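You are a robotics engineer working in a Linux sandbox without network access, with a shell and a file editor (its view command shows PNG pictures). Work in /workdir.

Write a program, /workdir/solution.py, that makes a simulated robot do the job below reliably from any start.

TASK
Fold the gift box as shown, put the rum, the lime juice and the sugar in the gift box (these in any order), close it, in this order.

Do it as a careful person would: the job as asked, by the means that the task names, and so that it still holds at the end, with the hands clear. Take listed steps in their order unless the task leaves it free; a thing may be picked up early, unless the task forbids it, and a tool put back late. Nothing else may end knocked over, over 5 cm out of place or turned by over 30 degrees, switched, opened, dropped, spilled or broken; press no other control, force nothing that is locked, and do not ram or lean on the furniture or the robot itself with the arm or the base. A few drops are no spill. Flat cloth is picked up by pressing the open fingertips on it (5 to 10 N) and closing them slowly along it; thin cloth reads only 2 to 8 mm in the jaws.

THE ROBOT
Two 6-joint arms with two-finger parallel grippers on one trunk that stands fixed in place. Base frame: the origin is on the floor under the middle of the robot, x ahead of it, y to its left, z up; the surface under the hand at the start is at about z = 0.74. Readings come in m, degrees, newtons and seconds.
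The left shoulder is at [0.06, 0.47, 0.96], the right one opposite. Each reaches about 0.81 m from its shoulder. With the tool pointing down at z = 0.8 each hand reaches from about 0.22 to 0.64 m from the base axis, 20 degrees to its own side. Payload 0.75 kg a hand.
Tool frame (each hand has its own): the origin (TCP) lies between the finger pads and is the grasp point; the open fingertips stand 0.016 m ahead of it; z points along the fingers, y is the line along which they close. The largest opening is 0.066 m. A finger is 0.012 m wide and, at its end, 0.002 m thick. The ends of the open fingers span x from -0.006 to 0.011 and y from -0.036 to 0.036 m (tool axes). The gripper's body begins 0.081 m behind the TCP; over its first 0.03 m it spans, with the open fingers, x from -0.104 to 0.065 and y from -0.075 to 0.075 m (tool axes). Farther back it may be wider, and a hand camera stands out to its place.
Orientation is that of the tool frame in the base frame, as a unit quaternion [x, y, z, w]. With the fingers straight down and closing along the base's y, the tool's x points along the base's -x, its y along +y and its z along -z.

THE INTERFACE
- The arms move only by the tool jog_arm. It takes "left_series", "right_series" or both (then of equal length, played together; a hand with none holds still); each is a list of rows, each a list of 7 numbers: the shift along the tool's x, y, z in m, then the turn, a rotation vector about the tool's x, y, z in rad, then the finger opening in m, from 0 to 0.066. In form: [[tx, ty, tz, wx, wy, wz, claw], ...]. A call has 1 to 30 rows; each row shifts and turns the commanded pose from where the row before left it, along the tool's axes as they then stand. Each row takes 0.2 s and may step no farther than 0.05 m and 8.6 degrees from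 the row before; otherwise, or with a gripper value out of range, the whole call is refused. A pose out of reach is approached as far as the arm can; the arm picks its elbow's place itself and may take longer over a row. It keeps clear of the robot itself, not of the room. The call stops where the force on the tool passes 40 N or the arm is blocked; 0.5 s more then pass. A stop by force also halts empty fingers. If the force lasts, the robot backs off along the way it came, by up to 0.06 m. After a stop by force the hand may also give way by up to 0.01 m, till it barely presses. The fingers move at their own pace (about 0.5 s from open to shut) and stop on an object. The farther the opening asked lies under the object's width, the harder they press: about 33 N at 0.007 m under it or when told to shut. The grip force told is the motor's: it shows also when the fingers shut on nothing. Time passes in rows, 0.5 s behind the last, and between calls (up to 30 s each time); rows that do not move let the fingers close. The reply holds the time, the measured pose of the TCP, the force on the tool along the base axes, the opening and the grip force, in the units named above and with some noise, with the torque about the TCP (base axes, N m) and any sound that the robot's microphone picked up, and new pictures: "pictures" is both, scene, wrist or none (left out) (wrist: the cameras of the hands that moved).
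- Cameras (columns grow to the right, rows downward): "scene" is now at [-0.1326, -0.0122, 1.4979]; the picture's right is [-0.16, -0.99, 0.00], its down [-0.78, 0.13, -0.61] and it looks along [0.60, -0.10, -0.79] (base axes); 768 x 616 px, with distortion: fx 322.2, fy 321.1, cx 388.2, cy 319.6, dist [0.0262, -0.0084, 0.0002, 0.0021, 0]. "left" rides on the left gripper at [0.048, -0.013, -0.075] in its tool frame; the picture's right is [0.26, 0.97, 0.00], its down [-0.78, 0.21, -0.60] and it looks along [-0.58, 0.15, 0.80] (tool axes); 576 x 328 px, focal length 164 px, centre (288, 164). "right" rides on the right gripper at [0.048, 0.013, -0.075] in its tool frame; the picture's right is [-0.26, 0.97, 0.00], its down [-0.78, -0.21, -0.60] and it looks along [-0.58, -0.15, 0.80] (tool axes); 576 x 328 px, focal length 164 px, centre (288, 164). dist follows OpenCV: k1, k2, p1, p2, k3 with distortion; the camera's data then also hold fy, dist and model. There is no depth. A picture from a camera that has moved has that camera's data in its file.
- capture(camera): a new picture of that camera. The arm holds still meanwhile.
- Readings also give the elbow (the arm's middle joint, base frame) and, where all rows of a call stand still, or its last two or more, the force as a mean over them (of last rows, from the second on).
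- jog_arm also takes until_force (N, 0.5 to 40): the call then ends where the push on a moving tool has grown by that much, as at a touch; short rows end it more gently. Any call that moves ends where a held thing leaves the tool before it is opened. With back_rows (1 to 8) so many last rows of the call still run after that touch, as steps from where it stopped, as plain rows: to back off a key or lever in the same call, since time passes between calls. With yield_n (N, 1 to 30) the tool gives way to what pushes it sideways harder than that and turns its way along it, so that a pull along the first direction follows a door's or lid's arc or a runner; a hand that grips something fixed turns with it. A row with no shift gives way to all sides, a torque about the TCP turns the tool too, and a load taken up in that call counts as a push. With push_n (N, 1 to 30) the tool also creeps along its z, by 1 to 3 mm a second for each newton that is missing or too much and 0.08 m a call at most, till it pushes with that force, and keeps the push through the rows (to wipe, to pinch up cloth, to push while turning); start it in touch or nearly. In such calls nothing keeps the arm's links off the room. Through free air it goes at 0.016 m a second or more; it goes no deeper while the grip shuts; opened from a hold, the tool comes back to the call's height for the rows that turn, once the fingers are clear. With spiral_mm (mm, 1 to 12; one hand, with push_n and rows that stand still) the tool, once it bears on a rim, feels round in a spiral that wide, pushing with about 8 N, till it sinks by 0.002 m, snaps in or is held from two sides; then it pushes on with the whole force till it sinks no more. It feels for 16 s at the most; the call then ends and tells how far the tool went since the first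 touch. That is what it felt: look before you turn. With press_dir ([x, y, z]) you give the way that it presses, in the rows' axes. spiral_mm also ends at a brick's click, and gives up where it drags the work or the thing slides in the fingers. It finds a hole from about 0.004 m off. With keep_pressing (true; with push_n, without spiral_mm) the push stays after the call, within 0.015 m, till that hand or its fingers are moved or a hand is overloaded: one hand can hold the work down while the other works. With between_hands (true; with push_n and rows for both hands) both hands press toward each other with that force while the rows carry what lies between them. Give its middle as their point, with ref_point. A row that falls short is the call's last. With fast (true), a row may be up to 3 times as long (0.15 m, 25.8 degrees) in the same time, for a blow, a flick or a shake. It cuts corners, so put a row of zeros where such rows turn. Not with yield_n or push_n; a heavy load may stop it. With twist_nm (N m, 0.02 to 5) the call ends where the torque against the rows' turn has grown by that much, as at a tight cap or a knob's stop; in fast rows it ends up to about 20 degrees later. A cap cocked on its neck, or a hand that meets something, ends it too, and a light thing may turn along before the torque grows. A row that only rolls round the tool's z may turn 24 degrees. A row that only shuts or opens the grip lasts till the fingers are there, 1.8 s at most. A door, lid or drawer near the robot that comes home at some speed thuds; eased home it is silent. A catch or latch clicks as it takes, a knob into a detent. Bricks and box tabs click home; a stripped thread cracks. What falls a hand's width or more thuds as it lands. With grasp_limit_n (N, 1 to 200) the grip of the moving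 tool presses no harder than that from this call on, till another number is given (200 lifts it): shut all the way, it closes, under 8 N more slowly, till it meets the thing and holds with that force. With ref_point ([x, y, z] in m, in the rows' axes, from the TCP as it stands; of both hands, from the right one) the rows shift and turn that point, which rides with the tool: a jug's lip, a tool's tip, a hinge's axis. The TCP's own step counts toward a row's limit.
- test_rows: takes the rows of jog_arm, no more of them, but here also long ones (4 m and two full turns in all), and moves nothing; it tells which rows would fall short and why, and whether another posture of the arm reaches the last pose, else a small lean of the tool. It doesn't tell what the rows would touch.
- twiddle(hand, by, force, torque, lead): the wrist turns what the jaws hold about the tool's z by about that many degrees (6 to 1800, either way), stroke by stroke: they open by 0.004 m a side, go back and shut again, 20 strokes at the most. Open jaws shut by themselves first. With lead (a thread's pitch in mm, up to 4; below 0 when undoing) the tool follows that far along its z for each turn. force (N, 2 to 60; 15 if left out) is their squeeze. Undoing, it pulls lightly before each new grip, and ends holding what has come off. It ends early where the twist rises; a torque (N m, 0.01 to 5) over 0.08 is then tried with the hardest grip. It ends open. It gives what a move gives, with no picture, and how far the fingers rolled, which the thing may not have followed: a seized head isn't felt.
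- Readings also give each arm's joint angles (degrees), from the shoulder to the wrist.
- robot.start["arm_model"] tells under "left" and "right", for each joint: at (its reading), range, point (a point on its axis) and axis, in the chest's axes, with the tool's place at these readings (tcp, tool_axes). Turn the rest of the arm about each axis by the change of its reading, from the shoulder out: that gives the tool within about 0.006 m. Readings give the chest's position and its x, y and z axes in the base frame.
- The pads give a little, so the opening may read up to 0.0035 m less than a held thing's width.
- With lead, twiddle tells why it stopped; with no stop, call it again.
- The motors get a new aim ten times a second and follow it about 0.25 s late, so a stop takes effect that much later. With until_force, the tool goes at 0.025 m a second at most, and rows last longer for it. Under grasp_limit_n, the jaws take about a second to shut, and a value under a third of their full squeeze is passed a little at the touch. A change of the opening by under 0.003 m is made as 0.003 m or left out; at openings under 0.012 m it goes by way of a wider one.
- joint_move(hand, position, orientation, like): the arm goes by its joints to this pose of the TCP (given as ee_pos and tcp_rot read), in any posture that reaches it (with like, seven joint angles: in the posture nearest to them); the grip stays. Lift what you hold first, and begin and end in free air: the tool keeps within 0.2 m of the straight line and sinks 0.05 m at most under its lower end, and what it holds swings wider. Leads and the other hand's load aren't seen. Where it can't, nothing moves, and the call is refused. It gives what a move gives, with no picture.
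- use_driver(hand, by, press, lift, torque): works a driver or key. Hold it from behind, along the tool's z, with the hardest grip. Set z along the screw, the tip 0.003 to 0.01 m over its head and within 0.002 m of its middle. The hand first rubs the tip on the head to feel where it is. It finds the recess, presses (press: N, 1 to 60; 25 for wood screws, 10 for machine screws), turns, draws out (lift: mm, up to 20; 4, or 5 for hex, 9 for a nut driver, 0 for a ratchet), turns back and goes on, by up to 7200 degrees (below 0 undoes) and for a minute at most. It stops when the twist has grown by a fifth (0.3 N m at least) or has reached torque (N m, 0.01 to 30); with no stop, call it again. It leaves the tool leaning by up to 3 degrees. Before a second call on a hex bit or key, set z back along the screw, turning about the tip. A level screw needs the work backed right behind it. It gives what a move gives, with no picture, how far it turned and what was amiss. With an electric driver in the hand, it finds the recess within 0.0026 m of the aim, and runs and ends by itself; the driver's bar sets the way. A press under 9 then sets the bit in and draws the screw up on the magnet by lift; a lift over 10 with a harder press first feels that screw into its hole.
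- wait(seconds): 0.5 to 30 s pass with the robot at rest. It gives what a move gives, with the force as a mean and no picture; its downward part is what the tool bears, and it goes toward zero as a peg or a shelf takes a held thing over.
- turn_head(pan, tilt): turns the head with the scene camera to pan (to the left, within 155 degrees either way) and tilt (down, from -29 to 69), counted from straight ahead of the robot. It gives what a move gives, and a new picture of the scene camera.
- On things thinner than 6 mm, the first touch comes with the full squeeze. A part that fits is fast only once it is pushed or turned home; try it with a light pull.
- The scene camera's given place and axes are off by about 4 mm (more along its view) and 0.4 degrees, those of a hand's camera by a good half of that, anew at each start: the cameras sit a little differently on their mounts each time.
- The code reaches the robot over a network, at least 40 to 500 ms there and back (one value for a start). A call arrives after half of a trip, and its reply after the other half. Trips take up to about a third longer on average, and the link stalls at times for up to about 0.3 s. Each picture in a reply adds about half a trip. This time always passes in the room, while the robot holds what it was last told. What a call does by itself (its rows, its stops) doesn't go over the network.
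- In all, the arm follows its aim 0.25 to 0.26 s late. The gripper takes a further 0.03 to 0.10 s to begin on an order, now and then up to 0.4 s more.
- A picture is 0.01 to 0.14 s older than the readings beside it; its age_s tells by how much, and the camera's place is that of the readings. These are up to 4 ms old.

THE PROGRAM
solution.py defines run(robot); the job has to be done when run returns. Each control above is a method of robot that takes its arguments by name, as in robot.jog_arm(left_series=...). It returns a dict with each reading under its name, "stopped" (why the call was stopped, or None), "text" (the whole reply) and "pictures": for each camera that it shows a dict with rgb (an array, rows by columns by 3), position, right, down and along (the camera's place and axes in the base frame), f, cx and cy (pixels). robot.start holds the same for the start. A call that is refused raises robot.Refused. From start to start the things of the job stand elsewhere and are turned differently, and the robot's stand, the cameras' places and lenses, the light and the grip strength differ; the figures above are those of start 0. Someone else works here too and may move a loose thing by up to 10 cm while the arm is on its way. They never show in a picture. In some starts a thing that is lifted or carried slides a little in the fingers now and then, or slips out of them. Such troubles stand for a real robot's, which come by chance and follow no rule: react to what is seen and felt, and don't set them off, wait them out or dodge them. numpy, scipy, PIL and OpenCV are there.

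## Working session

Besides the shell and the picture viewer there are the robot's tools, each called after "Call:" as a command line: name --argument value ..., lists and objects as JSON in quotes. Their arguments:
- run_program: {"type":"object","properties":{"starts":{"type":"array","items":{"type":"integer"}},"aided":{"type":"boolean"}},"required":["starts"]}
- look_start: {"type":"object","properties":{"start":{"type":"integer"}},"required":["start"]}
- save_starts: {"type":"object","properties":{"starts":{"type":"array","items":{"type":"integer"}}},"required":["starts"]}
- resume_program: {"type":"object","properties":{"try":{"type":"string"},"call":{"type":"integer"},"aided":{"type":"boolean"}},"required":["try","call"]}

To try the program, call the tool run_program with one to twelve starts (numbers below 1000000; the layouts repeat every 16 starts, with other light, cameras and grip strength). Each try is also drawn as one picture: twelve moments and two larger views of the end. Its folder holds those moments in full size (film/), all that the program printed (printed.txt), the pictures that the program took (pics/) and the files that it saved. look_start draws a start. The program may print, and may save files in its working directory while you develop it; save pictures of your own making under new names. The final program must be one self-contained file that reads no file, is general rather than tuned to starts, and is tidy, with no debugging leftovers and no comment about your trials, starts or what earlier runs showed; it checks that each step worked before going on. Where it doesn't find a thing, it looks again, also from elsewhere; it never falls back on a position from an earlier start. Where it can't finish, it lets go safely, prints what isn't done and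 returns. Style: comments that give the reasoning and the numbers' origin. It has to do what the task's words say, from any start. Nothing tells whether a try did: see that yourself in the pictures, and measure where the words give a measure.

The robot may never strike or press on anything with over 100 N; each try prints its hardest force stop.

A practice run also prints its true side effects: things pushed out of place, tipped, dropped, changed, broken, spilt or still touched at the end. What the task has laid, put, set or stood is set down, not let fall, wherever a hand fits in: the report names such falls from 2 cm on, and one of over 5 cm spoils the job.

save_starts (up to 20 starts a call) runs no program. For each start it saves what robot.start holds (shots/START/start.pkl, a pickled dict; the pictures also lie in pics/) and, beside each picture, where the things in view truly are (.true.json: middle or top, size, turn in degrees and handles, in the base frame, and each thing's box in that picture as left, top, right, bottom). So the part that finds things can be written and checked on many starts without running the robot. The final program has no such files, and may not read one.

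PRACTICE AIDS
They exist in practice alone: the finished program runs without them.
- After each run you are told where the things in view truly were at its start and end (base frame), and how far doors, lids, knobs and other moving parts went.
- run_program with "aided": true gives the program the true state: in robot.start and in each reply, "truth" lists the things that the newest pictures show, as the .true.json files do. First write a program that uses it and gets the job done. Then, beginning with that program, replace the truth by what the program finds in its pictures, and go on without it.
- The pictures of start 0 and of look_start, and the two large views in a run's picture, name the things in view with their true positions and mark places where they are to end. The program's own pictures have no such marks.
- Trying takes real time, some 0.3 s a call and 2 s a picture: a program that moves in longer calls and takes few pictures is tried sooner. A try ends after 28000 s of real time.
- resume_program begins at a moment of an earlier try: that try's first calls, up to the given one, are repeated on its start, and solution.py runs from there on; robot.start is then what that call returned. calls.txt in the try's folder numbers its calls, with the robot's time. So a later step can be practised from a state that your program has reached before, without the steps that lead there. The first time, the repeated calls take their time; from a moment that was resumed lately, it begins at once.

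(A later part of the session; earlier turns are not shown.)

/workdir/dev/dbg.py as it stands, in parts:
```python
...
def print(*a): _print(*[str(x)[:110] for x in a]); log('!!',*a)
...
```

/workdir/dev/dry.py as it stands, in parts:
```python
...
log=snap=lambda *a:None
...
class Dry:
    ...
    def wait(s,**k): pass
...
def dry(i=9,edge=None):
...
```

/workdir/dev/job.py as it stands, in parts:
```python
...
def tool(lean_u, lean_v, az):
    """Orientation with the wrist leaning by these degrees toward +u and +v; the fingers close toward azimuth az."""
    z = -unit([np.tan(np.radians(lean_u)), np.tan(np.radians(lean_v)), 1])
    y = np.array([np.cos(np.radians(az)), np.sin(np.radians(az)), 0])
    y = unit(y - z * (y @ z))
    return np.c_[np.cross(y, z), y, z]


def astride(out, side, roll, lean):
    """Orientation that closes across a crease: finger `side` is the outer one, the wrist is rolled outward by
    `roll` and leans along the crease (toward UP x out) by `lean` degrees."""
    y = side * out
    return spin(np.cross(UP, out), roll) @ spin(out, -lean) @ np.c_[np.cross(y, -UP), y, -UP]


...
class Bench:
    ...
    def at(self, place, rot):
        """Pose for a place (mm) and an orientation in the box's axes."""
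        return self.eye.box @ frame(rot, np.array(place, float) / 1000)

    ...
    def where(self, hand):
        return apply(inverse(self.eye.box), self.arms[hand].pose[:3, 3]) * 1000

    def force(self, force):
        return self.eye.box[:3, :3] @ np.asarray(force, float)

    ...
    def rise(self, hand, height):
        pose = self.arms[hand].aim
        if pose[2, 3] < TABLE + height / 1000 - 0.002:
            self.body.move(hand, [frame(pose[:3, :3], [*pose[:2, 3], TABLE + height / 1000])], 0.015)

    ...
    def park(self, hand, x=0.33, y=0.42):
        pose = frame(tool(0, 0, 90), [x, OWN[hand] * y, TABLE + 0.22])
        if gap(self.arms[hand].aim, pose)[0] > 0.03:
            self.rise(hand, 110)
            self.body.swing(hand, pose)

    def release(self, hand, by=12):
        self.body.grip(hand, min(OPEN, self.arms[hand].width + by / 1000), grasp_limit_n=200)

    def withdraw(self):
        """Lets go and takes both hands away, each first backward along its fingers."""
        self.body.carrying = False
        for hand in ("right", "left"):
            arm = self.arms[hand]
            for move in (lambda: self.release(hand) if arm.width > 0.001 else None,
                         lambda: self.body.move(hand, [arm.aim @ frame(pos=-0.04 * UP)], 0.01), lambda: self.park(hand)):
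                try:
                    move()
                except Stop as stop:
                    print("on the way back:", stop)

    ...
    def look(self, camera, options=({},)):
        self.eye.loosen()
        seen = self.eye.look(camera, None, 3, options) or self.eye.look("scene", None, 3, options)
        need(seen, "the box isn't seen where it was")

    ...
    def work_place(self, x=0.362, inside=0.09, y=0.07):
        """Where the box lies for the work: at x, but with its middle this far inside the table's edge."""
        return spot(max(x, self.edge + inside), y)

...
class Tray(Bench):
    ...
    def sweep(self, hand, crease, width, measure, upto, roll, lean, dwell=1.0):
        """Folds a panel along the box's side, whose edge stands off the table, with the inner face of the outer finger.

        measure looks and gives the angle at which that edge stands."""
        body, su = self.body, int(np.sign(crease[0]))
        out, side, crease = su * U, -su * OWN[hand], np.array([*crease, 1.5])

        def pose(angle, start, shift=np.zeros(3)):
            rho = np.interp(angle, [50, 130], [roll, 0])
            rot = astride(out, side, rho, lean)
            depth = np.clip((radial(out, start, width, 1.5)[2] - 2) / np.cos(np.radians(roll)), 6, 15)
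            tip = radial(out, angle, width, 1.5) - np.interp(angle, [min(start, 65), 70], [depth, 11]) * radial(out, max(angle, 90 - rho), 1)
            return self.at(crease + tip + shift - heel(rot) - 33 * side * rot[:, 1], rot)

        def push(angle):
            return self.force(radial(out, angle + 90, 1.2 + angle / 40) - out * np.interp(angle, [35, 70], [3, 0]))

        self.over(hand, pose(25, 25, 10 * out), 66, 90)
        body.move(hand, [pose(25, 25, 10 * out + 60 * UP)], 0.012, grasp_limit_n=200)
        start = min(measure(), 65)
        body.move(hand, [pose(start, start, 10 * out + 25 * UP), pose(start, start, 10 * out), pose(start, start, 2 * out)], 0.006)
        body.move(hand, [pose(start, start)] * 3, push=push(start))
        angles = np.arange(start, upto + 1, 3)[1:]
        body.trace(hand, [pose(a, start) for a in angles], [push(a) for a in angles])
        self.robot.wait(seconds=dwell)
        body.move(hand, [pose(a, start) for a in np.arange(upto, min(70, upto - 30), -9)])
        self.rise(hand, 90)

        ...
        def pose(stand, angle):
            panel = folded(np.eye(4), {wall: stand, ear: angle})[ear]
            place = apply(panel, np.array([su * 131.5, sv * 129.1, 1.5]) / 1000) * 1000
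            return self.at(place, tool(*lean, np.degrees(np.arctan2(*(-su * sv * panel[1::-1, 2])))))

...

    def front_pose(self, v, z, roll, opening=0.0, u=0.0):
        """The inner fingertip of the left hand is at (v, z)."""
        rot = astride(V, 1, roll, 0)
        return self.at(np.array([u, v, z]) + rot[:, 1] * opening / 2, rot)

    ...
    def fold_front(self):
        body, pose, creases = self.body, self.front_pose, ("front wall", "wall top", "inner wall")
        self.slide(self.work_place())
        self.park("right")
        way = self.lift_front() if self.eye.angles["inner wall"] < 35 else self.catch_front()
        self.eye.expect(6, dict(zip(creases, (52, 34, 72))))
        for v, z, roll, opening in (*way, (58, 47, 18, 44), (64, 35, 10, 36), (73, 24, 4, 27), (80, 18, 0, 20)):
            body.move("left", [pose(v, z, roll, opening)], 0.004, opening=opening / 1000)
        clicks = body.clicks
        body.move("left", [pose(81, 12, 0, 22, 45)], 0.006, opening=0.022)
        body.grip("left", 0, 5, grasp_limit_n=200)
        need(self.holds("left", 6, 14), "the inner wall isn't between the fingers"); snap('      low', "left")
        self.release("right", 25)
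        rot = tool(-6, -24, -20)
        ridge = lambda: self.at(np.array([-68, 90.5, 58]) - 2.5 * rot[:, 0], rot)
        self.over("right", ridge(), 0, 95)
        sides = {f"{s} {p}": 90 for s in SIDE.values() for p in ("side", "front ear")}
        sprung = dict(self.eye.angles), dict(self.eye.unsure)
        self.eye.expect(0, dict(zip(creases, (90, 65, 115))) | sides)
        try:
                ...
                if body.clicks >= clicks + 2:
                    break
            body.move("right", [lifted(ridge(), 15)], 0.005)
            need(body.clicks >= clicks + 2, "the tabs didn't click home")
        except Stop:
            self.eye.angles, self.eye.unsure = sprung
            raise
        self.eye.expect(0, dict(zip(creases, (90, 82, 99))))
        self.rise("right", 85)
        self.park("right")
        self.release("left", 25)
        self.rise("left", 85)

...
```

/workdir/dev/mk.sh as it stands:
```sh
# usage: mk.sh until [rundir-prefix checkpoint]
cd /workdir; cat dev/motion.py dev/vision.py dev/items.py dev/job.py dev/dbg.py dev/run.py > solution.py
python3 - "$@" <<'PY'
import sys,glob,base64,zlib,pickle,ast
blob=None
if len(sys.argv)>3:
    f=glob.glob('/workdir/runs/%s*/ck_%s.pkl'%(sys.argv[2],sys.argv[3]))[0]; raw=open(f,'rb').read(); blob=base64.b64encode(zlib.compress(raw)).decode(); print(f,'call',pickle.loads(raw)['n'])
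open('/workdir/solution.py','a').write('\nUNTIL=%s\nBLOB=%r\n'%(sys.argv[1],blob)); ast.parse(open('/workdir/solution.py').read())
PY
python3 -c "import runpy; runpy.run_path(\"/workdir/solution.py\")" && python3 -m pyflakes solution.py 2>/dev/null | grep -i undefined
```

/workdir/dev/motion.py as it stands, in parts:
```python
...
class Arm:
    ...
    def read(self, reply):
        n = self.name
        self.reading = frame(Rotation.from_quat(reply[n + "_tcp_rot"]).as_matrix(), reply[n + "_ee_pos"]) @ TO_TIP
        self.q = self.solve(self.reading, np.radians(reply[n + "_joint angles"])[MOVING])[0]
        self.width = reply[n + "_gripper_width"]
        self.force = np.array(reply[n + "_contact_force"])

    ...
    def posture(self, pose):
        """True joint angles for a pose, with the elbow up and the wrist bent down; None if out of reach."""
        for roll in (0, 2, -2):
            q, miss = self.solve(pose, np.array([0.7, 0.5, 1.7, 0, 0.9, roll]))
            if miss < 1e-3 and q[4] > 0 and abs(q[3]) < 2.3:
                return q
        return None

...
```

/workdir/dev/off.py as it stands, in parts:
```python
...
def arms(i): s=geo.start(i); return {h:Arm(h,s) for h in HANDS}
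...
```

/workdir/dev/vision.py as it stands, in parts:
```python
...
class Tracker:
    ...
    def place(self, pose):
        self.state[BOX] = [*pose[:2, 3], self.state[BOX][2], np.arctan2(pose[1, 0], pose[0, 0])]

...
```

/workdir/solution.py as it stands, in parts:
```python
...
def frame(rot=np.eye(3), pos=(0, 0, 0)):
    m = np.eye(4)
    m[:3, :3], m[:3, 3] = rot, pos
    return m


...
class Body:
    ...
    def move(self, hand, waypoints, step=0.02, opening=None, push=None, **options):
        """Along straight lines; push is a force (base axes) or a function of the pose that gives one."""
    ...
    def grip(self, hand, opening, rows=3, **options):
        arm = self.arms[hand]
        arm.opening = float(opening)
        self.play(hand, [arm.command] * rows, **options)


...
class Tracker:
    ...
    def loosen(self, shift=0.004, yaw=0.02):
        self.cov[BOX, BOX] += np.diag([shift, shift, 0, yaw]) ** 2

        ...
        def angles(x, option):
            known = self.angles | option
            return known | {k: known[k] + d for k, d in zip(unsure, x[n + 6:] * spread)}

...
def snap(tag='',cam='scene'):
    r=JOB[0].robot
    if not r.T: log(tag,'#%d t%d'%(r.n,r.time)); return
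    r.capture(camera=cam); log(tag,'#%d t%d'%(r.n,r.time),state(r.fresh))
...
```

```bash
cd /workdir; sed -n 400,406p dev/job.py; cat > /tmp/t.py <<'E'
import sys; sys.argv=['x']
exec(open('/workdir/dev/dry.py').read().split("if __name__")[0])
j=dry(9); j.eye.place(j.work_place())
for az in (0,20,-20,180,160,200):
    rot=tool(-6,-24,az); q=j.arms['right'].posture(j.at([-68,90.5,58],rot)); print(az,rot[:,0].round(2),None if q is None else np.degrees(q))
print(np.degrees(j.arms['right'].limits.T))
print(np.degrees(j.arms['left'].posture(j.front_pose(81,12,0,22,45))))
E
python3 /tmp/t.py
```

```text
        self.eye.expect(0, dict(zip(creases, (90, 65, 115))) | sides)
        try:
            self.look("right")
            self.settle("right", lifted(ridge(), 8))
            body.grip("left", 0, 2, grasp_limit_n=8); snap('      light', "left")
            body.move("right", [ridge()], 0.003, push=-4 * UP)
            for force in (12, 18, 24):
0 [0.  0.9 0.4] [ 68.5  60.4  41.7   4.2  53.6 157.9]
20 [-0.3  0.9  0.4] [ 68.5  60.4  41.7   4.3  53.7 139.1]
-20 [0.3 0.9 0.4] [ 68.5  60.4  41.7   4.2  53.6 176.1]
180 [-0.  -0.9 -0.4] [ 68.5  60.4  41.6   4.2  53.8 -22.1]
160 [-0.3 -0.9 -0.4] [68.5 60.4 41.6  4.2 53.8 -3.9]
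200 [ 0.3 -0.9 -0.4] [ 68.5  60.4  41.6   4.2  53.8 -40.8]
[[-175. -104.    2. -175. -105. -197.]
 [ 175.   70.  178.  175.  126.  197.]]
[41.6 38.3 91.2  0.  50.5 41.5]
```

```bash
cd /workdir; sed -i -E "s/tool\(-6, -24, -?[0-9]+\)/tool(-6, -24, 0)/" dev/job.py; python3 - <<'E'
s=open('/workdir/dev/job.py').read()
s=s.replace('''        self.rise("right", 85)
        self.park("right")
        self.release("left", 25)''','''        body.move("right", [frame(pos=self.force([0, -0.06, 0.05])) @ ridge()])
        self.park("right")
        self.release("left", 25)''')
open('/workdir/dev/job.py','w').write(s)
E
python3 dev/dry.py 9 | grep -E "front wall"; sh dev/mk.sh 7 081_start9 7;  echo "TRIES=2" >> solution.py
```

```text
fold the front wall        hands 20[fold_front:410] table 39 plate 22 -card -452 straight 41 J5 22 limit 10[fold_front:405] 
/workdir/runs/081_start9/ck_7.pkl call 266
```

Call:
resume_program --try "081_start9" --call 266 --aided true

```text
start 9: the program ran to its end; ended at 736 s after 114 calls; force stops 0; side effects: none; picture: runs/083_start9/film.png
truly, at the start (base frame, m): gift box middle [0.406, 0.096, 0.741], turned 180.0 degrees; rum middle [0.667, 0.404, 0.751], turned 123.0 degrees; gift box inside top [0.405, 0.094, 0.743], turned 180.0 degrees; lime juice middle [0.609, -0.444, 0.75], turned 69.0 degrees; sugar middle [0.325, -0.393, 0.751], turned -136.0 degrees; gift box front wall middle [0.406, 0.219, 0.741], turned to -0.0 degrees (shut 90.0, open 0.0); gift box wall top middle [0.407, 0.249, 0.741], turned to -0.0 degrees (shut 90.0, open 0.0); gift box right front ear middle [0.288, 0.219, 0.741], turned to -0.0 degrees (shut 90.0, open 0.0); gift box inner wall middle [0.407, 0.278, 0.741],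 turned to -0.0 degrees (shut 90.0, open 0.0); gift box right side middle [0.287, 0.097, 0.741], turned to 0.0 degrees (shut 90.0, open 0.0); gift box left front ear middle [0.524, 0.217, 0.741], turned to -0.0 degrees (shut 90.0, open 0.0); gift box right lid wing middle [0.296, -0.148, 0.741], turned to 0.0 degrees (shut 90.0, open 0.0); gift box left side middle [0.524, 0.095, 0.741], turned to 0.0 degrees (shut 90.0, open 0.0); gift box lid middle [0.404, -0.145, 0.741], turned to 0.0 degrees (shut 90.0, open 0.0); gift box right back ear middle [0.287, -0.026, 0.741], turned to 0.0 degrees (shut 90.0, open 0.0); gift box back wall middle [0.405, -0.027, 0.741], turned to -0.0 degrees (shut 90.0, open 0.0)
truly, at the end (base frame, m): gift box middle [0.374, 0.066, 0.741], turned 176.0 degrees; rum middle [0.667, 0.404, 0.751], turned 123.0 degrees; gift box inside top [0.374, 0.064, 0.743], turned 176.0 degrees; lime juice middle [0.609, -0.444, 0.75], turned 69.0 degrees; sugar middle [0.314, -0.457, 0.751], turned -135.0 degrees; gift box wall top middle [0.381, 0.159, 0.795], turned to 80.2 degrees (shut 90.0, open 0.0); gift box inner wall middle [0.381, 0.155, 0.77], turned to 98.9 degrees (shut 90.0, open 0.0); gift box front wall middle [0.382, 0.162, 0.768], turned to 89.5 degrees (shut 90.0, open 0.0); gift box left side middle [0.466, 0.059, 0.768], turned to 88.8 degrees (shut 90.0, open 0.0); gift box right side middle [0.282, 0.073, 0.768], turned to 89.1 degrees (shut 90.0, open 0.0); gift box left back ear middle [0.43, -0.04, 0.769], turned to 74.6 degrees (shut 90.0, open 0.0); gift box right back ear middle [0.303, -0.03, 0.768], turned to 75.0 degrees (shut 90.0, open 0.0); gift box back wall middle [0.365, -0.057, 0.741], turned to 0.0 degrees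 (shut 90.0, open 0.0); leaflet middle [0.68, 0.092, 0.873], turned -84.0 degrees; gift box lid flap middle [0.347, -0.288, 0.742], turned to 0.2 degrees (shut 90.0, open 0.0); gift box lid middle [0.356, -0.175, 0.741], turned to -0.0 degrees (shut 90.0, open 0.0)
truly, parts that move: gift box front wall turns from 90 (shut) to 0 (open) degrees: -0 at the start, -0 to 90.2 on the way, 89.5 at the end; gift box wall top turns from 90 (shut) to 0 (open) degrees: -0 at the start, -0 to 97.3 on the way, 80.2 at the end; gift box right front ear turns from 90 (shut) to 0 (open) degrees: -0 at the start, -0 to 89.8 on the way, 89.6 at the end; gift box inner wall turns from 90 (shut) to 0 (open) degrees: -0 at the start, -0 to 108.6 on the way, 98.9 at the end; gift box right side turns from 90 (shut) to 0 (open) degrees: 0 at the start, 0 to 90 on the way, 89.1 at the end; gift box left front ear turns from 90 (shut) to 0 (open) degrees: -0 at the start, -0 to 100.9 on the way, 89.6 at the end; gift box right lid wing turns from 90 (shut) to 0 (open) degrees: 0 at the start, 0 to 0.2 on the way, 0.2 at the end; gift box left side turns from 90 (shut) to 0 (open) degrees: 0 at the start, 0 to 90.5 on the way, 88.8 at the end
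fold the front wall: the right hand can't reach [0.3 0.2 0.8]
```

```bash
cd /workdir; cut -c1-200 runs/083_start9*/log.txt
```

```text
== 7 fold the front wall
   after slide  #267 t525 fFE75 nFE72 fBE75 nBE76 fS82 nS88 box(359 75 742 y0 t0) rum(667 404 751 y123 t0) lime(609 -444 750 y69 t0) sugar(314 -457 751 y-135 t0)
      look #274 left 108 131 1.0 True err [1.7 1.5] 0.6 | box(358 77 742 y0 t0) | est/true 
      look #276 right 73 118 1.0 True err [4.2 2.7] 0.2 |  | est/true 
      width right 1.7
      width left 8.4
      low #297 t586 FW90 WT72 IW109 fFE90 nFE90 fS88 box(370 68 741 y-3 t0)
      look #301 right 32 117 1.5 False err [-20.9   1. ] 2.2 | WT74 IW106 box(383 78 742 y-2 t0) | est/true WT 65/74 IW 115/106
      look #302 scene 176 307 5.2 True err [0.3 3.7] 0.6 | box(384 78 742 y-2 t0) | est/true WT 65/74 IW 115/106
!! fold the front wall: the right hand can't reach [0.3 0.2 0.8]
   FAILED #303 t592 
   FAILED left #304 t592 
   FAILED right #305 t592 
      look #314 scene 347 379 6.1 True err [1.4 0.4] 0.1 | WT76 IW103 box(388 86 741 y-2 t0) | est/true WT 34/76 IW 72/103
      look #328 scene 352 381 2.1 True err [1.3 0.1] 0.0 | box(375 73 742 y-3 t0) | est/true WT 34/77 IW 72/102
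      look #342 scene 355 382 1.7 True err [1.6 0.5] 0.7 | box(371 69 742 y-4 t0) | est/true WT 33/77 IW 71/102
   after slide  #343 t674 
      look #345 right 77 118 1.1 True err [4.4 2.4] 0.6 |  | est/true WT 33/77 IW 71/102
      width right 1.7
      look #351 left 139 163 0.7 True err [1.5 2.3] 0.3 | WT78 IW101 box(373 68 741 y-4 t0) | est/true WT 33/78 IW 71/101
      width left 8.1
      low #361 t707 box(373 66 741 y-4 t0)
      look #365 right 69 119 1.3 True err [4.5 1.1] -0.1 |  | est/true WT 65/79 IW 115/101
      light #370 t719 WT80 box(373 66 742 y-4 t0)
      SOUND 372 click, click
      press 12 #373 t722 box(374 66 742 y-4 t0)
         [-68.   86.2  55.8] [-0.4 -3.9 19. ] 9.0
   end #380 t735 IW99 box(374 66 741 y-4 t0)
```

```bash
cd /workdir; python3 - <<'E'
s=open('/workdir/dev/job.py').read()
s=s.replace('''    def front_pose(self, v, z, roll, opening=0.0, u=0.0):
        """The inner fingertip of the left hand is at (v, z)."""
        rot = astride(V, 1, roll, 0)
        return self.at(np.array([u, v, z]) + rot[:, 1] * opening / 2, rot)''','''    def front_pose(self, v, z, roll, opening=0.0, lean=0.0):
        """The inner fingertip of the left hand is at (v, z)."""
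        rot = astride(V, 1, roll, -lean)
        return self.at(np.array([12, v, z]) + rot[:, 1] * opening / 2, rot)''')
s=s.replace('''        for v, z, roll, opening in (*way, (58, 47, 18, 44), (64, 35, 10, 36), (73, 24, 4, 27), (80, 18, 0, 20)):
            body.move("left", [pose(v, z, roll, opening)], 0.004, opening=opening / 1000)
        clicks = body.clicks
        body.move("left", [pose(81, 12, 0, 22, 45)], 0.006, opening=0.022)
        body.grip("left", 0, 5, grasp_limit_n=200)
''','''        for place in (*way, (58, 47, 18, 44), (64, 37, 10, 36, 7), (73, 28, 4, 27, 14), (80, 22, 0, 20, 20), (85, 14, 0, 14, 20)):
            body.move("left", [pose(*place)], 0.004, opening=place[3] / 1000)
            if place[1]<40: snap('      way %s'%(place,), "left"); log('        ', self.where("left"), self.arms["left"].force)
        clicks = body.clicks
        body.grip("left", 0, 5, grasp_limit_n=8)
''')
s=s.replace('''            body.grip("left", 0, 2, grasp_limit_n=8); snap('      light', "left")
''','')
s=s.replace('''        try:
            self.look("right")
''','''        try:
            self.eye.loosen(0.006, 0.03)
            self.look("right")
''')
open('/workdir/dev/job.py','w').write(s)
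E
python3 dev/dry.py 9 | grep -E "front wall"; sh dev/mk.sh 7 081_start9 7;  echo "TRIES=2" >> solution.py
```

```text
fold the front wall        hands 16[fold_front:405] table 39 plate 22 -card -469 straight 41 J5 22 limit 10[fold_front:405] 
/workdir/runs/081_start9/ck_7.pkl call 266
```

Call:
resume_program --try "081_start9" --call 266 --aided true

```text
start 9: the program ran to its end; ended at 659 s after 82 calls; force stops 1, the hardest at 40 N; side effects: kit box front is still touched; kit box inner is still touched; picture: runs/084_start9/film.png
truly, at the start (base frame, m): gift box middle [0.406, 0.096, 0.741], turned 180.0 degrees; rum middle [0.667, 0.404, 0.751], turned 123.0 degrees; gift box inside top [0.405, 0.094, 0.743], turned 180.0 degrees; lime juice middle [0.609, -0.444, 0.75], turned 69.0 degrees; sugar middle [0.325, -0.393, 0.751], turned -136.0 degrees; gift box front wall middle [0.406, 0.219, 0.741], turned to -0.0 degrees (shut 90.0, open 0.0); gift box wall top middle [0.407, 0.249, 0.741], turned to -0.0 degrees (shut 90.0, open 0.0); gift box right front ear middle [0.288, 0.219, 0.741], turned to -0.0 degrees (shut 90.0, open 0.0); gift box inner wall middle [0.407, 0.278, 0.741], turned to -0.0 degrees (shut 90.0, open 0.0); gift box right side middle [0.287, 0.097, 0.741], turned to 0.0 degrees (shut 90.0, open 0.0); gift box left front ear middle [0.524, 0.217, 0.741], turned to -0.0 degrees (shut 90.0, open 0.0); gift box right lid wing middle [0.296, -0.148, 0.741], turned to 0.0 degrees (shut 90.0, open 0.0); gift box left side middle [0.524, 0.095, 0.741], turned to 0.0 degrees (shut 90.0, open 0.0); gift box lid middle [0.404, -0.145, 0.741], turned to 0.0 degrees (shut 90.0, open 0.0); gift box right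 back ear middle [0.287, -0.026, 0.741], turned to 0.0 degrees (shut 90.0, open 0.0); gift box back wall middle [0.405, -0.027, 0.741], turned to -0.0 degrees (shut 90.0, open 0.0)
truly, at the end (base frame, m): gift box middle [0.323, 0.354, 0.901], turned -179.0 degrees; rum middle [0.667, 0.404, 0.751], turned 123.0 degrees; gift box inside top [0.323, 0.352, 0.901], turned -179.0 degrees; lime juice middle [0.609, -0.444, 0.75], turned 69.0 degrees; sugar middle [0.314, -0.457, 0.751], turned -135.0 degrees; gift box wall top middle [0.322, 0.415, 0.995], turned to 49.1 degrees (shut 90.0, open 0.0); gift box inner wall middle [0.322, 0.403, 0.972], turned to 87.8 degrees (shut 90.0, open 0.0); gift box front wall middle [0.321, 0.429, 0.97], turned to 85.6 degrees (shut 90.0, open 0.0); gift box left side middle [0.415, 0.343, 0.924], turned to 88.1 degrees (shut 90.0, open 0.0); gift box right side middle [0.231, 0.34, 0.924], turned to 88.7 degrees (shut 90.0, open 0.0); gift box left back ear middle [0.389, 0.253, 0.878], turned to 74.3 degrees (shut 90.0, open 0.0); gift box right back ear middle [0.261, 0.251, 0.878], turned to 74.6 degrees (shut 90.0, open 0.0); gift box back wall middle [0.325, 0.244, 0.844], turned to 2.0 degrees (shut 90.0, open 0.0); gift box lid middle [0.327, 0.137, 0.796], turned to 2.1 degrees (shut 90.0, open 0.0); gift box left lid wing middle [0.435, 0.135, 0.794], turned to 0.2 degrees (shut 90.0, open 0.0); gift box right lid wing middle [0.219, 0.131, 0.794], turned to 0.1 degrees (shut 90.0, open 0.0)
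truly, parts that move: gift box front wall turns from 90 (shut) to 0 (open) degrees: -0 at the start, -0 to 90.5 on the way, 85.6 at the end; gift box wall top turns from 90 (shut) to 0 (open) degrees: -0 at the start, -0 to 72.8 on the way, 49.1 at the end; gift box right front ear turns from 90 (shut) to 0 (open) degrees: -0 at the start, -0 to 90.1 on the way, 89.6 at the end; gift box inner wall turns from 90 (shut) to 0 (open) degrees: -0 at the start, -0 to 122.3 on the way, 87.8 at the end; gift box right side turns from 90 (shut) to 0 (open) degrees: 0 at the start, 0 to 90.3 on the way, 88.7 at the end; gift box left front ear turns from 90 (shut) to 0 (open) degrees: -0 at the start, -0 to 96.5 on the way, 89.6 at the end; gift box right lid wing turns from 90 (shut) to 0 (open) degrees: 0 at the start, 0 to 0.1 on the way, 0.1 at the end; gift box left side turns from 90 (shut) to 0 (open) degrees: 0 at the start, 0 to 88.5 on the way, 88.1 at the end
fold the front wall: stopped in row 4 (right hand): the force on the tool passed its limit at 40 N (the readin
fold the front wall: the box isn't found
GAVE UP 7 fold the front wall
```

```bash
cd /workdir; cut -c1-200 runs/084_start9*/log.txt
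```

```text
== 7 fold the front wall
   after slide  #267 t525 fFE75 nFE72 fBE75 nBE76 fS82 nS88 box(359 75 742 y0 t0) rum(667 404 751 y123 t0) lime(609 -444 750 y69 t0) sugar(314 -457 751 y-135 t0)
      look #274 left 103 116 1.0 True err [1.7 1.7] 0.6 | box(358 77 742 y0 t0) | est/true 
      look #276 right 71 122 0.7 True err [2.7 2.9] 0.6 |  | est/true 
      width right 1.7
      STOP 292 stopped in row 2 (left hand): the held thing left the tool; the commanded pose is now the 
      way (64, 37, 10, 36, 7) #295 t581 FW88 WT42 IW89 fFE89 nFE89 fS84 box(359 74 741 y-1 t0)
         [13.2 79.3 35.7] [ 4.2 -3.4  7.1]
      STOP 296 stopped in row 3 (left hand): the held thing left the tool; the commanded pose is now the 
      way (73, 28, 4, 27, 14) #299 t586 IW106 fS86 box(358 74 741 y-1 t0)
         [11.4 84.  28.8] [-1.9 -1.   5.4]
      STOP 300 stopped in row 2 (left hand): the held thing left the tool; the commanded pose is now the 
      way (80, 22, 0, 20, 20) #303 t589 FW90 WT46 IW120 box(357 76 741 y0 t0)
         [ 7.9 88.8 22.2] [-8.4  4.8  4.9]
      STOP 304 stopped in row 3 (left hand): the held thing left the tool; the commanded pose is now the 
      way (85, 14, 0, 14, 20) #307 t593 WT52 IW122 fS88 box(357 76 741 y1 t0)
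         [ 7.  90.9 13.5] [-2.  -1.6  7. ]
      width left 8.7
      low #309 t596 WT59 box(356 76 741 y1 t0)
      look #313 right 62 108 0.4 True err [5.1 1.7] 0.3 | IW120 box(356 76 742 y0 t0) | est/true 
      press 12 #319 t609 WT63 IW116 box(356 77 741 y0 t0)
         [-68.5  87.1  57.4] [ 0.9  1.4 20.3] 8.7
      STOP 320 stopped in row 4 (right hand): the force on the tool passed its limit at 40 N (the reading
!! fold the front wall: stopped in row 4 (right hand): the force on the tool passed its limit at 40 N (the readings are from after the stop); the commanded pose is now the measured one
   FAILED #321 t610 WT73 IW107 box(356 76 742 y0 t0)
   FAILED left #322 t610 
   FAILED right #323 t610 
      look #333 scene 117 390 0.5 False err [87.7 26.6] -4.7 | WT59 BW-2 box(331 338 919 y-3 t27) | est/true FW 52/89 WT 34/59 IW 72/107
      look #337 scene 120 394 0.9 False err [81.9 24.2] -1.7 | box(263 517 915 y2 t29) | est/true FW 52/89 WT 34/59 IW 72/108
      look #341 scene 108 391 1.0 False err [98.  22.2] -8.7 | box(457 531 908 y-3 t28) | est/true FW 52/89 WT 34/59 IW 72/107
!! fold the front wall: the box isn't found
   FAILED #342 t646 
   end #348 t658 FW86 WT49 IW88 LID2 BW2 box(323 354 901 y1 t28)
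!! GAVE UP 7 fold the front wall
```

```bash
cd /workdir; python3 - <<'E'
s=open('/workdir/dev/job.py').read()
s=s.replace('''        self.robot.wait(seconds=dwell)
        body.move(hand, [pose(a, start) for a in np.arange(upto, min(70, upto - 30), -9)])''','''        # The board resists more toward the end, and the soft arm lags by that: push on till the finger is there.
        for more in (1.6, 2.3, 3.0, 0):
            lag = 1000 * (self.arms[hand].pose - pose(angles[-1], start))[2, 3]
            snap('      swept'); log('        lag', lag, self.where(hand), self.arms[hand].force)
            if lag < 2 or not more:
                break
            body.move(hand, [pose(angles[-1], start)] * 2, push=more * push(angles[-1]))
        self.robot.wait(seconds=dwell)
        body.move(hand, [pose(a, start) for a in np.arange(upto, min(70, upto - 30), -9)])''')
s=s.replace('''            for move in (lambda: self.release(hand) if arm.width > 0.001 else None,''','''            for move in (lambda: self.release(hand, 45) if arm.width > 0.001 else None,''')
s=s.replace("for force in (12, 18, 24):","for force in (9, 12, 14):")
open('/workdir/dev/job.py','w').write(s)
E
sh dev/mk.sh 7;  echo "TRIES=2" >> solution.py
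```

```text
(no output)
```

Call:
run_program --starts '[9,0,5]' --aided true

```text
start 9: the program ran to its end; ended at 366 s after 205 calls; force stops 0; side effects: none; picture: runs/085_start9/film.png
truly, at the start (base frame, m): gift box middle [0.406, 0.096, 0.741], turned 180.0 degrees; rum middle [0.667, 0.404, 0.751], turned 123.0 degrees; gift box inside top [0.405, 0.094, 0.743], turned 180.0 degrees; lime juice middle [0.609, -0.444, 0.75], turned 69.0 degrees; sugar middle [0.325, -0.393, 0.751], turned -136.0 degrees; gift box front wall middle [0.406, 0.219, 0.741], turned to -0.0 degrees (shut 90.0, open 0.0); gift box wall top middle [0.407, 0.249, 0.741], turned to -0.0 degrees (shut 90.0, open 0.0); gift box right front ear middle [0.288, 0.219, 0.741], turned to -0.0 degrees (shut 90.0, open 0.0); gift box inner wall middle [0.407, 0.278, 0.741], turned to -0.0 degrees (shut 90.0, open 0.0); gift box right side middle [0.287, 0.097, 0.741], turned to 0.0 degrees (shut 90.0, open 0.0); gift box left front ear middle [0.524, 0.217, 0.741], turned to -0.0 degrees (shut 90.0, open 0.0); gift box right lid wing middle [0.296, -0.148, 0.741], turned to 0.0 degrees (shut 90.0, open 0.0); gift box left side middle [0.524, 0.095, 0.741], turned to 0.0 degrees (shut 90.0, open 0.0); gift box lid middle [0.404, -0.145, 0.741], turned to 0.0 degrees (shut 90.0, open 0.0); gift box right back ear middle [0.287, -0.026, 0.741], turned to 0.0 degrees (shut 90.0, open 0.0); gift box back wall middle [0.405, -0.027, 0.741], turned to -0.0 degrees (shut 90.0, open 0.0)
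truly, at the end (base frame, m): gift box middle [0.354, 0.073, 0.742], turned -179.0 degrees; rum middle [0.667, 0.404, 0.751], turned 123.0 degrees; gift box inside top [0.354, 0.071, 0.743], turned -179.0 degrees; lime juice middle [0.609, -0.444, 0.75], turned 69.0 degrees; sugar middle [0.314, -0.457, 0.751], turned -135.0 degrees; gift box lid flap middle [0.359, -0.282, 0.742], turned to 0.2 degrees (shut 90.0, open 0.0); gift box inner wall middle [0.351, 0.255, 0.742], turned to -0.0 degrees (shut 90.0, open 0.0); gift box wall top middle [0.352, 0.226, 0.742], turned to 0.5 degrees (shut 90.0, open 0.0); gift box right front ear middle [0.242, 0.187, 0.768], turned to -41.0 degrees (shut 90.0, open 0.0); gift box front wall middle [0.352, 0.196, 0.742], turned to 0.1 degrees (shut 90.0, open 0.0); gift box left front ear middle [0.469, 0.197, 0.751], turned to 0.0 degrees (shut 90.0, open 0.0); gift box lid middle [0.357, -0.168, 0.741], turned to 0.0 degrees (shut 90.0, open 0.0); gift box right lid wing middle [0.25, -0.173, 0.742], turned to 0.2 degrees (shut 90.0, open 0.0); gift box left lid wing middle [0.465, -0.17, 0.742], turned to 0.1 degrees (shut 90.0, open 0.0); gift box right side middle [0.263, 0.072, 0.768], turned to 90.5 degrees (shut 90.0, open 0.0); gift box left side middle [0.47, 0.075, 0.751], turned to 21.1 degrees (shut 90.0, open 0.0)
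truly, parts that move: gift box front wall turns from 90 (shut) to 0 (open) degrees: -0 at the start, -0.1 to 0.1 on the way, 0.1 at the end; gift box wall top turns from 90 (shut) to 0 (open) degrees: -0 at the start, -0 to 0.6 on the way, 0.5 at the end; gift box right front ear turns from 90 (shut) to 0 (open) degrees: -0 at the start, -78.8 to -0 on the way, -41 at the end; gift box inner wall turns from 90 (shut) to 0 (open) degrees: -0 at the start, -0 to -0 on the way, -0 at the end; gift box right side turns from 90 (shut) to 0 (open) degrees: 0 at the start, 0 to 161.4 on the way, 90.5 at the end; gift box left front ear turns from 90 (shut) to 0 (open) degrees: -0 at the start, -0 to -0 on the way, 0 at the end; gift box right lid wing turns from 90 (shut) to 0 (open) degrees: 0 at the start, 0 to 0.2 on the way, 0.2 at the end; gift box left side turns from 90 (shut) to 0 (open) degrees: 0 at the start, 0 to 49.9 on the way, 21.1 at the end
fold the far side: the side's edge slipped from the finger
fold the far side: the side's edge slipped from the finger
GAVE UP 4 fold the far side

start 0: the program ran to its end; ended at 414 s after 228 calls; force stops 0; side effects: none; picture: runs/085_start0/film.png
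truly, at the start (base frame, m): gift box middle [0.375, -0.069, 0.741], turned -167.0 degrees; rum middle [0.313, 0.324, 0.751], turned 140.0 degrees; gift box inside top [0.375, -0.071, 0.743], turned -167.0 degrees; lime juice middle [0.274, -0.44, 0.75], turned -178.0 degrees; sugar middle [0.512, -0.509, 0.751], turned -35.0 degrees; gift box front wall middle [0.347, 0.051, 0.741], turned to -0.0 degrees (shut 90.0, open 0.0); gift box wall top middle [0.34, 0.08, 0.741], turned to -0.0 degrees (shut 90.0, open 0.0); gift box inner wall middle [0.334, 0.108, 0.741], turned to -0.0 degrees (shut 90.0, open 0.0); gift box left front ear middle [0.462, 0.076, 0.741], turned to -0.0 degrees (shut 90.0, open 0.0); gift box right front ear middle [0.232, 0.023, 0.741], turned to -0.0 degrees (shut 90.0, open 0.0); gift box lid flap middle [0.454, -0.415, 0.741], turned to 0.0 degrees (shut 90.0, open 0.0); gift box left side middle [0.49, -0.043, 0.741], turned to 0.0 degrees (shut 90.0, open 0.0); gift box right side middle [0.259, -0.096, 0.741], turned to 0.0 degrees (shut 90.0, open 0.0); gift box right lid wing middle [0.324, -0.332, 0.741], turned to 0.0 degrees (shut 90.0, open 0.0); gift box lid middle [0.429, -0.305, 0.741], turned to 0.0 degrees (shut 90.0, open 0.0); gift box back wall middle [0.402, -0.19, 0.741], turned to -0.0 degrees (shut 90.0, open 0.0)
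truly, at the end (base frame, m): gift box middle [0.352, 0.07, 0.742], turned -178.0 degrees; rum middle [0.321, 0.439, 0.751], turned 139.0 degrees; gift box inside top [0.352, 0.068, 0.743], turned -178.0 degrees; lime juice middle [0.321, -0.516, 0.75], turned -179.0 degrees; sugar middle [0.512, -0.509, 0.751], turned -35.0 degrees; gift box lid flap middle [0.367, -0.285, 0.742], turned to 0.4 degrees (shut 90.0, open 0.0); gift box inner wall middle [0.344, 0.252, 0.742], turned to -0.0 degrees (shut 90.0, open 0.0); gift box wall top middle [0.346, 0.223, 0.742], turned to 0.4 degrees (shut 90.0, open 0.0); gift box front wall middle [0.347, 0.193, 0.742], turned to 0.1 degrees (shut 90.0, open 0.0); gift box right front ear middle [0.238, 0.179, 0.769], turned to -43.5 degrees (shut 90.0, open 0.0); gift box lid middle [0.362, -0.171, 0.741], turned to 0.0 degrees (shut 90.0, open 0.0); gift box right lid wing middle [0.255, -0.179, 0.742], turned to 0.2 degrees (shut 90.0, open 0.0); gift box left front ear middle [0.462, 0.197, 0.753], turned to -0.0 degrees (shut 90.0, open 0.0); gift box left lid wing middle [0.47, -0.17, 0.742], turned to 0.2 degrees (shut 90.0, open 0.0); gift box right side middle [0.263, 0.066, 0.768], turned to 94.2 degrees (shut 90.0, open 0.0); gift box right back ear middle [0.247, -0.049, 0.769], turned to -43.5 degrees (shut 90.0, open 0.0)
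truly, parts that move: gift box front wall turns from 90 (shut) to 0 (open) degrees: -0 at the start, -0.1 to 0.5 on the way, 0.1 at the end; gift box wall top turns from 90 (shut) to 0 (open) degrees: -0 at the start, -0 to 0.5 on the way, 0.4 at the end; gift box inner wall turns from 90 (shut) to 0 (open) degrees: -0 at the start, -0 to -0 on the way, -0 at the end; gift box left front ear turns from 90 (shut) to 0 (open) degrees: -0 at the start, -0 to -0 on the way, -0 at the end; gift box right front ear turns from 90 (shut) to 0 (open) degrees: -0 at the start, -78.9 to 0.1 on the way, -43.5 at the end; gift box lid flap turns from 90 (shut) to 0 (open) degrees: 0 at the start, 0 to 0.5 on the way, 0.4 at the end; gift box left side turns from 90 (shut) to 0 (open) degrees: 0 at the start, 0 to 56.9 on the way, 25.8 at the end; gift box right side turns from 90 (shut) to 0 (open) degrees: 0 at the start, -0.1 to 162 on the way, 94.2 at the end
fold the far side: the side's edge slipped from the finger
fold the far side: the side's edge slipped from the finger
GAVE UP 4 fold the far side

start 5: the program ran to its end; ended at 453 s after 247 calls; force stops 0; side effects: none; picture: runs/085_start5/film.png
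truly, at the start (base frame, m): gift box middle [0.308, 0.027, 0.741], turned 162.0 degrees; rum middle [0.582, 0.317, 0.751], turned -109.0 degrees; gift box inside top [0.308, 0.026, 0.743], turned 162.0 degrees; lime juice middle [0.564, -0.332, 0.75], turned -9.0 degrees; sugar middle [0.34, -0.358, 0.751], turned -97.0 degrees; gift box front wall middle [0.347, 0.144, 0.741], turned to -0.0 degrees (shut 90.0, open 0.0); gift box left lid wing middle [0.333, -0.239, 0.741], turned to 0.0 degrees (shut 90.0, open 0.0); gift box wall top middle [0.357, 0.172, 0.741], turned to -0.0 degrees (shut 90.0, open 0.0); gift box inner wall middle [0.366, 0.2, 0.741], turned to -0.0 degrees (shut 90.0, open 0.0); gift box right front ear middle [0.235, 0.181, 0.741], turned to -0.0 degrees (shut 90.0, open 0.0); gift box left front ear middle [0.459, 0.106, 0.741], turned to -0.0 degrees (shut 90.0, open 0.0); gift box left back ear middle [0.382, -0.126, 0.741], turned to 0.0 degrees (shut 90.0, open 0.0); gift box lid middle [0.232, -0.202, 0.741], turned to 0.0 degrees (shut 90.0, open 0.0); gift box right side middle [0.196, 0.064, 0.741], turned to 0.0 degrees (shut 90.0, open 0.0); gift box left side middle [0.42, -0.01, 0.741], turned to 0.0 degrees (shut 90.0, open 0.0); gift box lid flap middle [0.196, -0.309, 0.741], turned to 0.0 degrees (shut 90.0, open 0.0)
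truly, at the end (base frame, m): gift box middle [0.35, 0.073, 0.742], turned -178.0 degrees; rum middle [0.534, 0.43, 0.751], turned -107.0 degrees; gift box inside top [0.35, 0.072, 0.743], turned -178.0 degrees; lime juice middle [0.525, -0.488, 0.75], turned -6.0 degrees; sugar middle [0.348, -0.465, 0.751], turned -130.0 degrees; gift box lid flap middle [0.362, -0.281, 0.742], turned to 0.3 degrees (shut 90.0, open 0.0); gift box inner wall middle [0.343, 0.256, 0.742], turned to -0.0 degrees (shut 90.0, open 0.0); gift box wall top middle [0.344, 0.226, 0.742], turned to 0.4 degrees (shut 90.0, open 0.0); gift box front wall middle [0.345, 0.196, 0.742], turned to 0.4 degrees (shut 90.0, open 0.0); gift box right front ear middle [0.235, 0.184, 0.768], turned to -41.8 degrees (shut 90.0, open 0.0); gift box left front ear middle [0.461, 0.2, 0.751], turned to 0.0 degrees (shut 90.0, open 0.0); gift box lid middle [0.358, -0.168, 0.741], turned to 0.0 degrees (shut 90.0, open 0.0); gift box right lid wing middle [0.25, -0.175, 0.742], turned to 0.4 degrees (shut 90.0, open 0.0); gift box left lid wing middle [0.466, -0.168, 0.742], turned to 0.3 degrees (shut 90.0, open 0.0); gift box right side middle [0.259, 0.07, 0.768], turned to 91.2 degrees (shut 90.0, open 0.0); gift box left side middle [0.466, 0.077, 0.751], turned to 21.6 degrees (shut 90.0, open 0.0)
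truly, parts that move: gift box front wall turns from 90 (shut) to 0 (open) degrees: -0 at the start, -0.1 to 0.6 on the way, 0.4 at the end; gift box left lid wing turns from 90 (shut) to 0 (open) degrees: 0 at the start, 0 to 0.3 on the way, 0.3 at the end; gift box wall top turns from 90 (shut) to 0 (open) degrees: -0 at the start, -0 to 0.6 on the way, 0.4 at the end; gift box inner wall turns from 90 (shut) to 0 (open) degrees: -0 at the start, -0 to -0 on the way, -0 at the end; gift box right front ear turns from 90 (shut) to 0 (open) degrees: -0 at the start, -78.9 to 0.1 on the way, -41.8 at the end; gift box left front ear turns from 90 (shut) to 0 (open) degrees: -0 at the start, -0 to -0 on the way, 0 at the end; gift box left back ear turns from 90 (shut) to 0 (open) degrees: 0 at the start, 0 to 0.7 on the way, 0.7 at the end; gift box lid turns from 90 (shut) to 0 (open) degrees: 0 at the start, -0.5 to 0.1 on the way, 0 at the end
fold the far side: the side's edge slipped from the finger
fold the far side: the side's edge slipped from the finger
GAVE UP 4 fold the far side
```

```bash
cd /workdir; for s in 9 0 5; do echo START $s; sed -n '/== 3/,$p' runs/085_start$s/log.txt | cut -c1-150 | grep -E "==|inner|outer|shut|roll|swept|lag|!!|after sweep|look .* left" | head -32; done
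```

```text
START 9
== 3 fold the near side
      look #80 left 55 62 0.6 True err [2.7 0.5] 0.3 | box(399 80 741 y-1 t0) | est/true 
      inner [-85.4  76.1   2.5] [-146.2   76.9    2.1]
      outer [-91.7  76.3   6.7] [-152.7   77.     0.2]
      shut [-83.7  75.    2.5] [-144.9   75.6    0.1] 61.3
      rolled [-91.6  76.6   3.3] [-130.    77.1   36.9] [-12.5  13.9  20.1]
      roll #95 t174 nS44 box(398 79 741 y-1 t0)
      look #103 left 88 98 0.8 True err [3.5 0.7] 0.3 |  | est/true 
      swept #108 t199 nFE-57 nBE-57 nS156 box(399 79 741 y-1 t0)
        lag 6.1 [-22.   51.9  19.3] [-14.6  15.9  22.8]
      swept #110 t200 nFE-78 nBE-78 nS161
        lag 1.4 [-20.1  51.9  14.6] [ 0.1 -0.2 23.6]
   after sweep left 168 8 0 #114 t206 nFE-41 nBE-41 nS91
      look #116 left 92 105 1.3 True err [4.1 2.5] 0.5 | box(399 78 741 y-1 t0) | est/true nBE -25/-41
== 4 fold the far side
      look #140 left 140 179 1.0 True err [3.8 3.4] 0.7 | box(363 82 741 y-1 t0) | est/true 
      inner [81.8 75.   2.4] [142.6  74.6   1.7]
      outer [89.6 74.3  6.5] [149.4  74.3  -0.4]
      shut [80.5 75.2  2. ] [141.3  74.8  -0.4] 60.8
      rolled [84.7 79.3  5.4] [107.2  78.9  23.1] [ 2.3 -2.3  2.8]
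      roll #154 t281 fS8 box(362 81 741 y0 t0)
!! fold the far side: the side's edge slipped from the finger
      look #177 left 129 180 0.8 True err [4.6 2.8] -0.2 | box(360 77 741 y0 t0) | est/true fS 0/8
      inner [82.8 74.2  2.4] [143.3  74.2   2.4]
      outer [89.5 75.6  6.1] [149.4  75.8  -0.6]
      shut [83.8 75.5  2.2] [140.3  75.8  -0.6] 56.6
      rolled [86.1 77.4  6.4] [122.7  77.   35.9] [12.5 -9.7  5.4]
      roll #191 t344 fS50 box(356 77 741 y1 t0)
!! fold the far side: the side's edge slipped from the finger
!! GAVE UP 4 fold the far side
START 0
== 3 fold the near side
      look #100 left 57 69 0.6 True err [2.2 1.2] -0.6 | box(395 66 741 y2 t0) | est/true 
      inner [-83.6  75.1   3.5] [-145.    76.     2.8]
      outer [-90.9  76.    7.2] [-151.6   76.6    0.6]
      shut [-84.4  76.9   3.3] [-144.9   77.1    0.7] 60.6
      rolled [-93.5  77.    4.6] [-131.5   77.3   37. ] [-10.2   7.4  16.2]
      roll #112 t217 nS43 box(395 65 741 y2 t0)
      look #120 left 90 102 1.0 True err [2.6 1.3] -0.6 | box(394 65 741 y2 t0) | est/true 
      swept #125 t242 nFE-68 nBE-68 nS159 box(395 65 741 y2 t0)
        lag 6.5 [-21.4  51.3  19.7] [-11.6  11.9  22.8]
      swept #127 t243 nFE-78 nBE-78 nS161 box(395 64 741 y2 t0)
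        lag 2.6 [-19.5  51.3  15.8] [-1.3 -2.  23.1]
      swept #129 t244 
        lag 2.1 [-19.4  51.4  15.3] [-2.3 -2.4 28.1]
      swept #131 t245 
        lag 2.2 [-19.3  51.5  15.4] [-0.2 -4.8 35.2]
   after sweep left 168 8 0 #135 t252 nFE-44 nBE-44 nS95
      look #137 left 79 102 1.7 True err [3.1 1.5] -0.2 |  | est/true nBE -25/-44
== 4 fold the far side
      look #161 left 142 145 0.5 True err [ 2.7 -1.7] -0.7 | box(361 81 741 y1 t0) | est/true 
      inner [82.9 75.   3.6] [143.9  74.9   3. ]
      outer [89.8 72.8  7.6] [149.4  72.7   1. ]
      shut [80.6 74.4  3.5] [141.8  73.9   1.7] 61.3
      rolled [83.9 77.7  5.7] [115.7  77.7  31.5] [ 2.4 -2.9  2.8]
      roll #175 t326 fS13 box(359 80 741 y1 t0)
!! fold the far side: the side's edge slipped from the finger
      look #198 left 118 143 0.4 True err [ 3.7 -1.6] -0.9 | box(357 76 741 y2 t0) | est/true fS 0/13
      inner [82.2 74.8  3.3] [143.3  74.2   3.1]
      outer [88.9 75.2  7.9] [148.7  75.3   1.1]
      shut [82.2 75.8  3. ] [137.8  76.6   0.6] 55.7
      rolled [87.2 76.9  6.1] [122.9  77.2  36.1] [ 7.3 -6.5 12.5]
      roll #214 t392 fS57 box(354 74 741 y2 t0)
START 5
== 3 fold the near side
      look #122 left 58 65 0.6 True err [1.5 3.4] 0.6 | box(392 72 741 y-3 t0) | est/true 
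      inner [-86.1  75.3   3. ] [-146.1   76.5    2.5]
      outer [-92.6  76.5   7. ] [-152.8   77.2    0.3]
      shut [-85.5  75.4   2.9] [-145.4   76.6    0.2] 60.0
      rolled [-93.9  77.    4.2] [-131.7   77.5   36.4] [-10.5   8.7  18.5]
      roll #137 t262 nS43
      look #145 left 84 98 0.4 True err [1.5 3. ] 0.5 |  | est/true 
      swept #150 t287 nFE-76 nBE-76 nS160 box(393 72 741 y-3 t0)
        lag 2.4 [-21.4  54.6  15.5] [-10.8  11.   20. ]
      swept #152 t288 nFE-78 nBE-78 box(393 71 741 y-3 t0)
        lag 1.9 [-21.2  54.5  15. ] [-8.   6.9 25.7]
   after sweep left 168 8 0 #156 t294 nFE-42 nBE-42 nS92
      look #158 left 100 107 1.2 True err [1.6 4.8] 0.9 |  | est/true nFE -33/-42 nBE -25/-42
== 4 fold the far side
      look #182 left 144 145 0.9 True err [0.4 2.6] 0.3 |  | est/true 
      inner [83.4 76.   3.1] [144.3  75.8   2.4]
      outer [90.1 76.3  7.4] [149.7  76.8   0.5]
      shut [81.3 76.3  3.1] [142.5  76.6   1. ] 61.2
      rolled [88.2 80.9  6.6] [107.1  80.9  21.5] [ 3.  -1.5  0.9]
      roll #196 t368 fS8 box(360 80 741 y0 t0)
!! fold the far side: the side's edge slipped from the finger
      look #219 left 129 146 0.6 True err [1.4 1.8] 0.4 | box(357 77 741 y0 t0) | est/true fS 0/8
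      inner [83.1 75.4  3.1] [144.3  75.2   3. ]
      outer [91.6 74.8  6.7] [150.9  74.9   0.3]
      shut [80.4 76.5  2.7] [140.3  76.4   0.3] 60.0
      rolled [85.7 79.7  8.6] [120.7  79.6  37.1] [12.1 -8.4  7.7]
      roll #233 t431 fS52 box(352 77 741 y2 t0)
!! fold the far side: the side's edge slipped from the finger
!! GAVE UP 4 fold the far side
```

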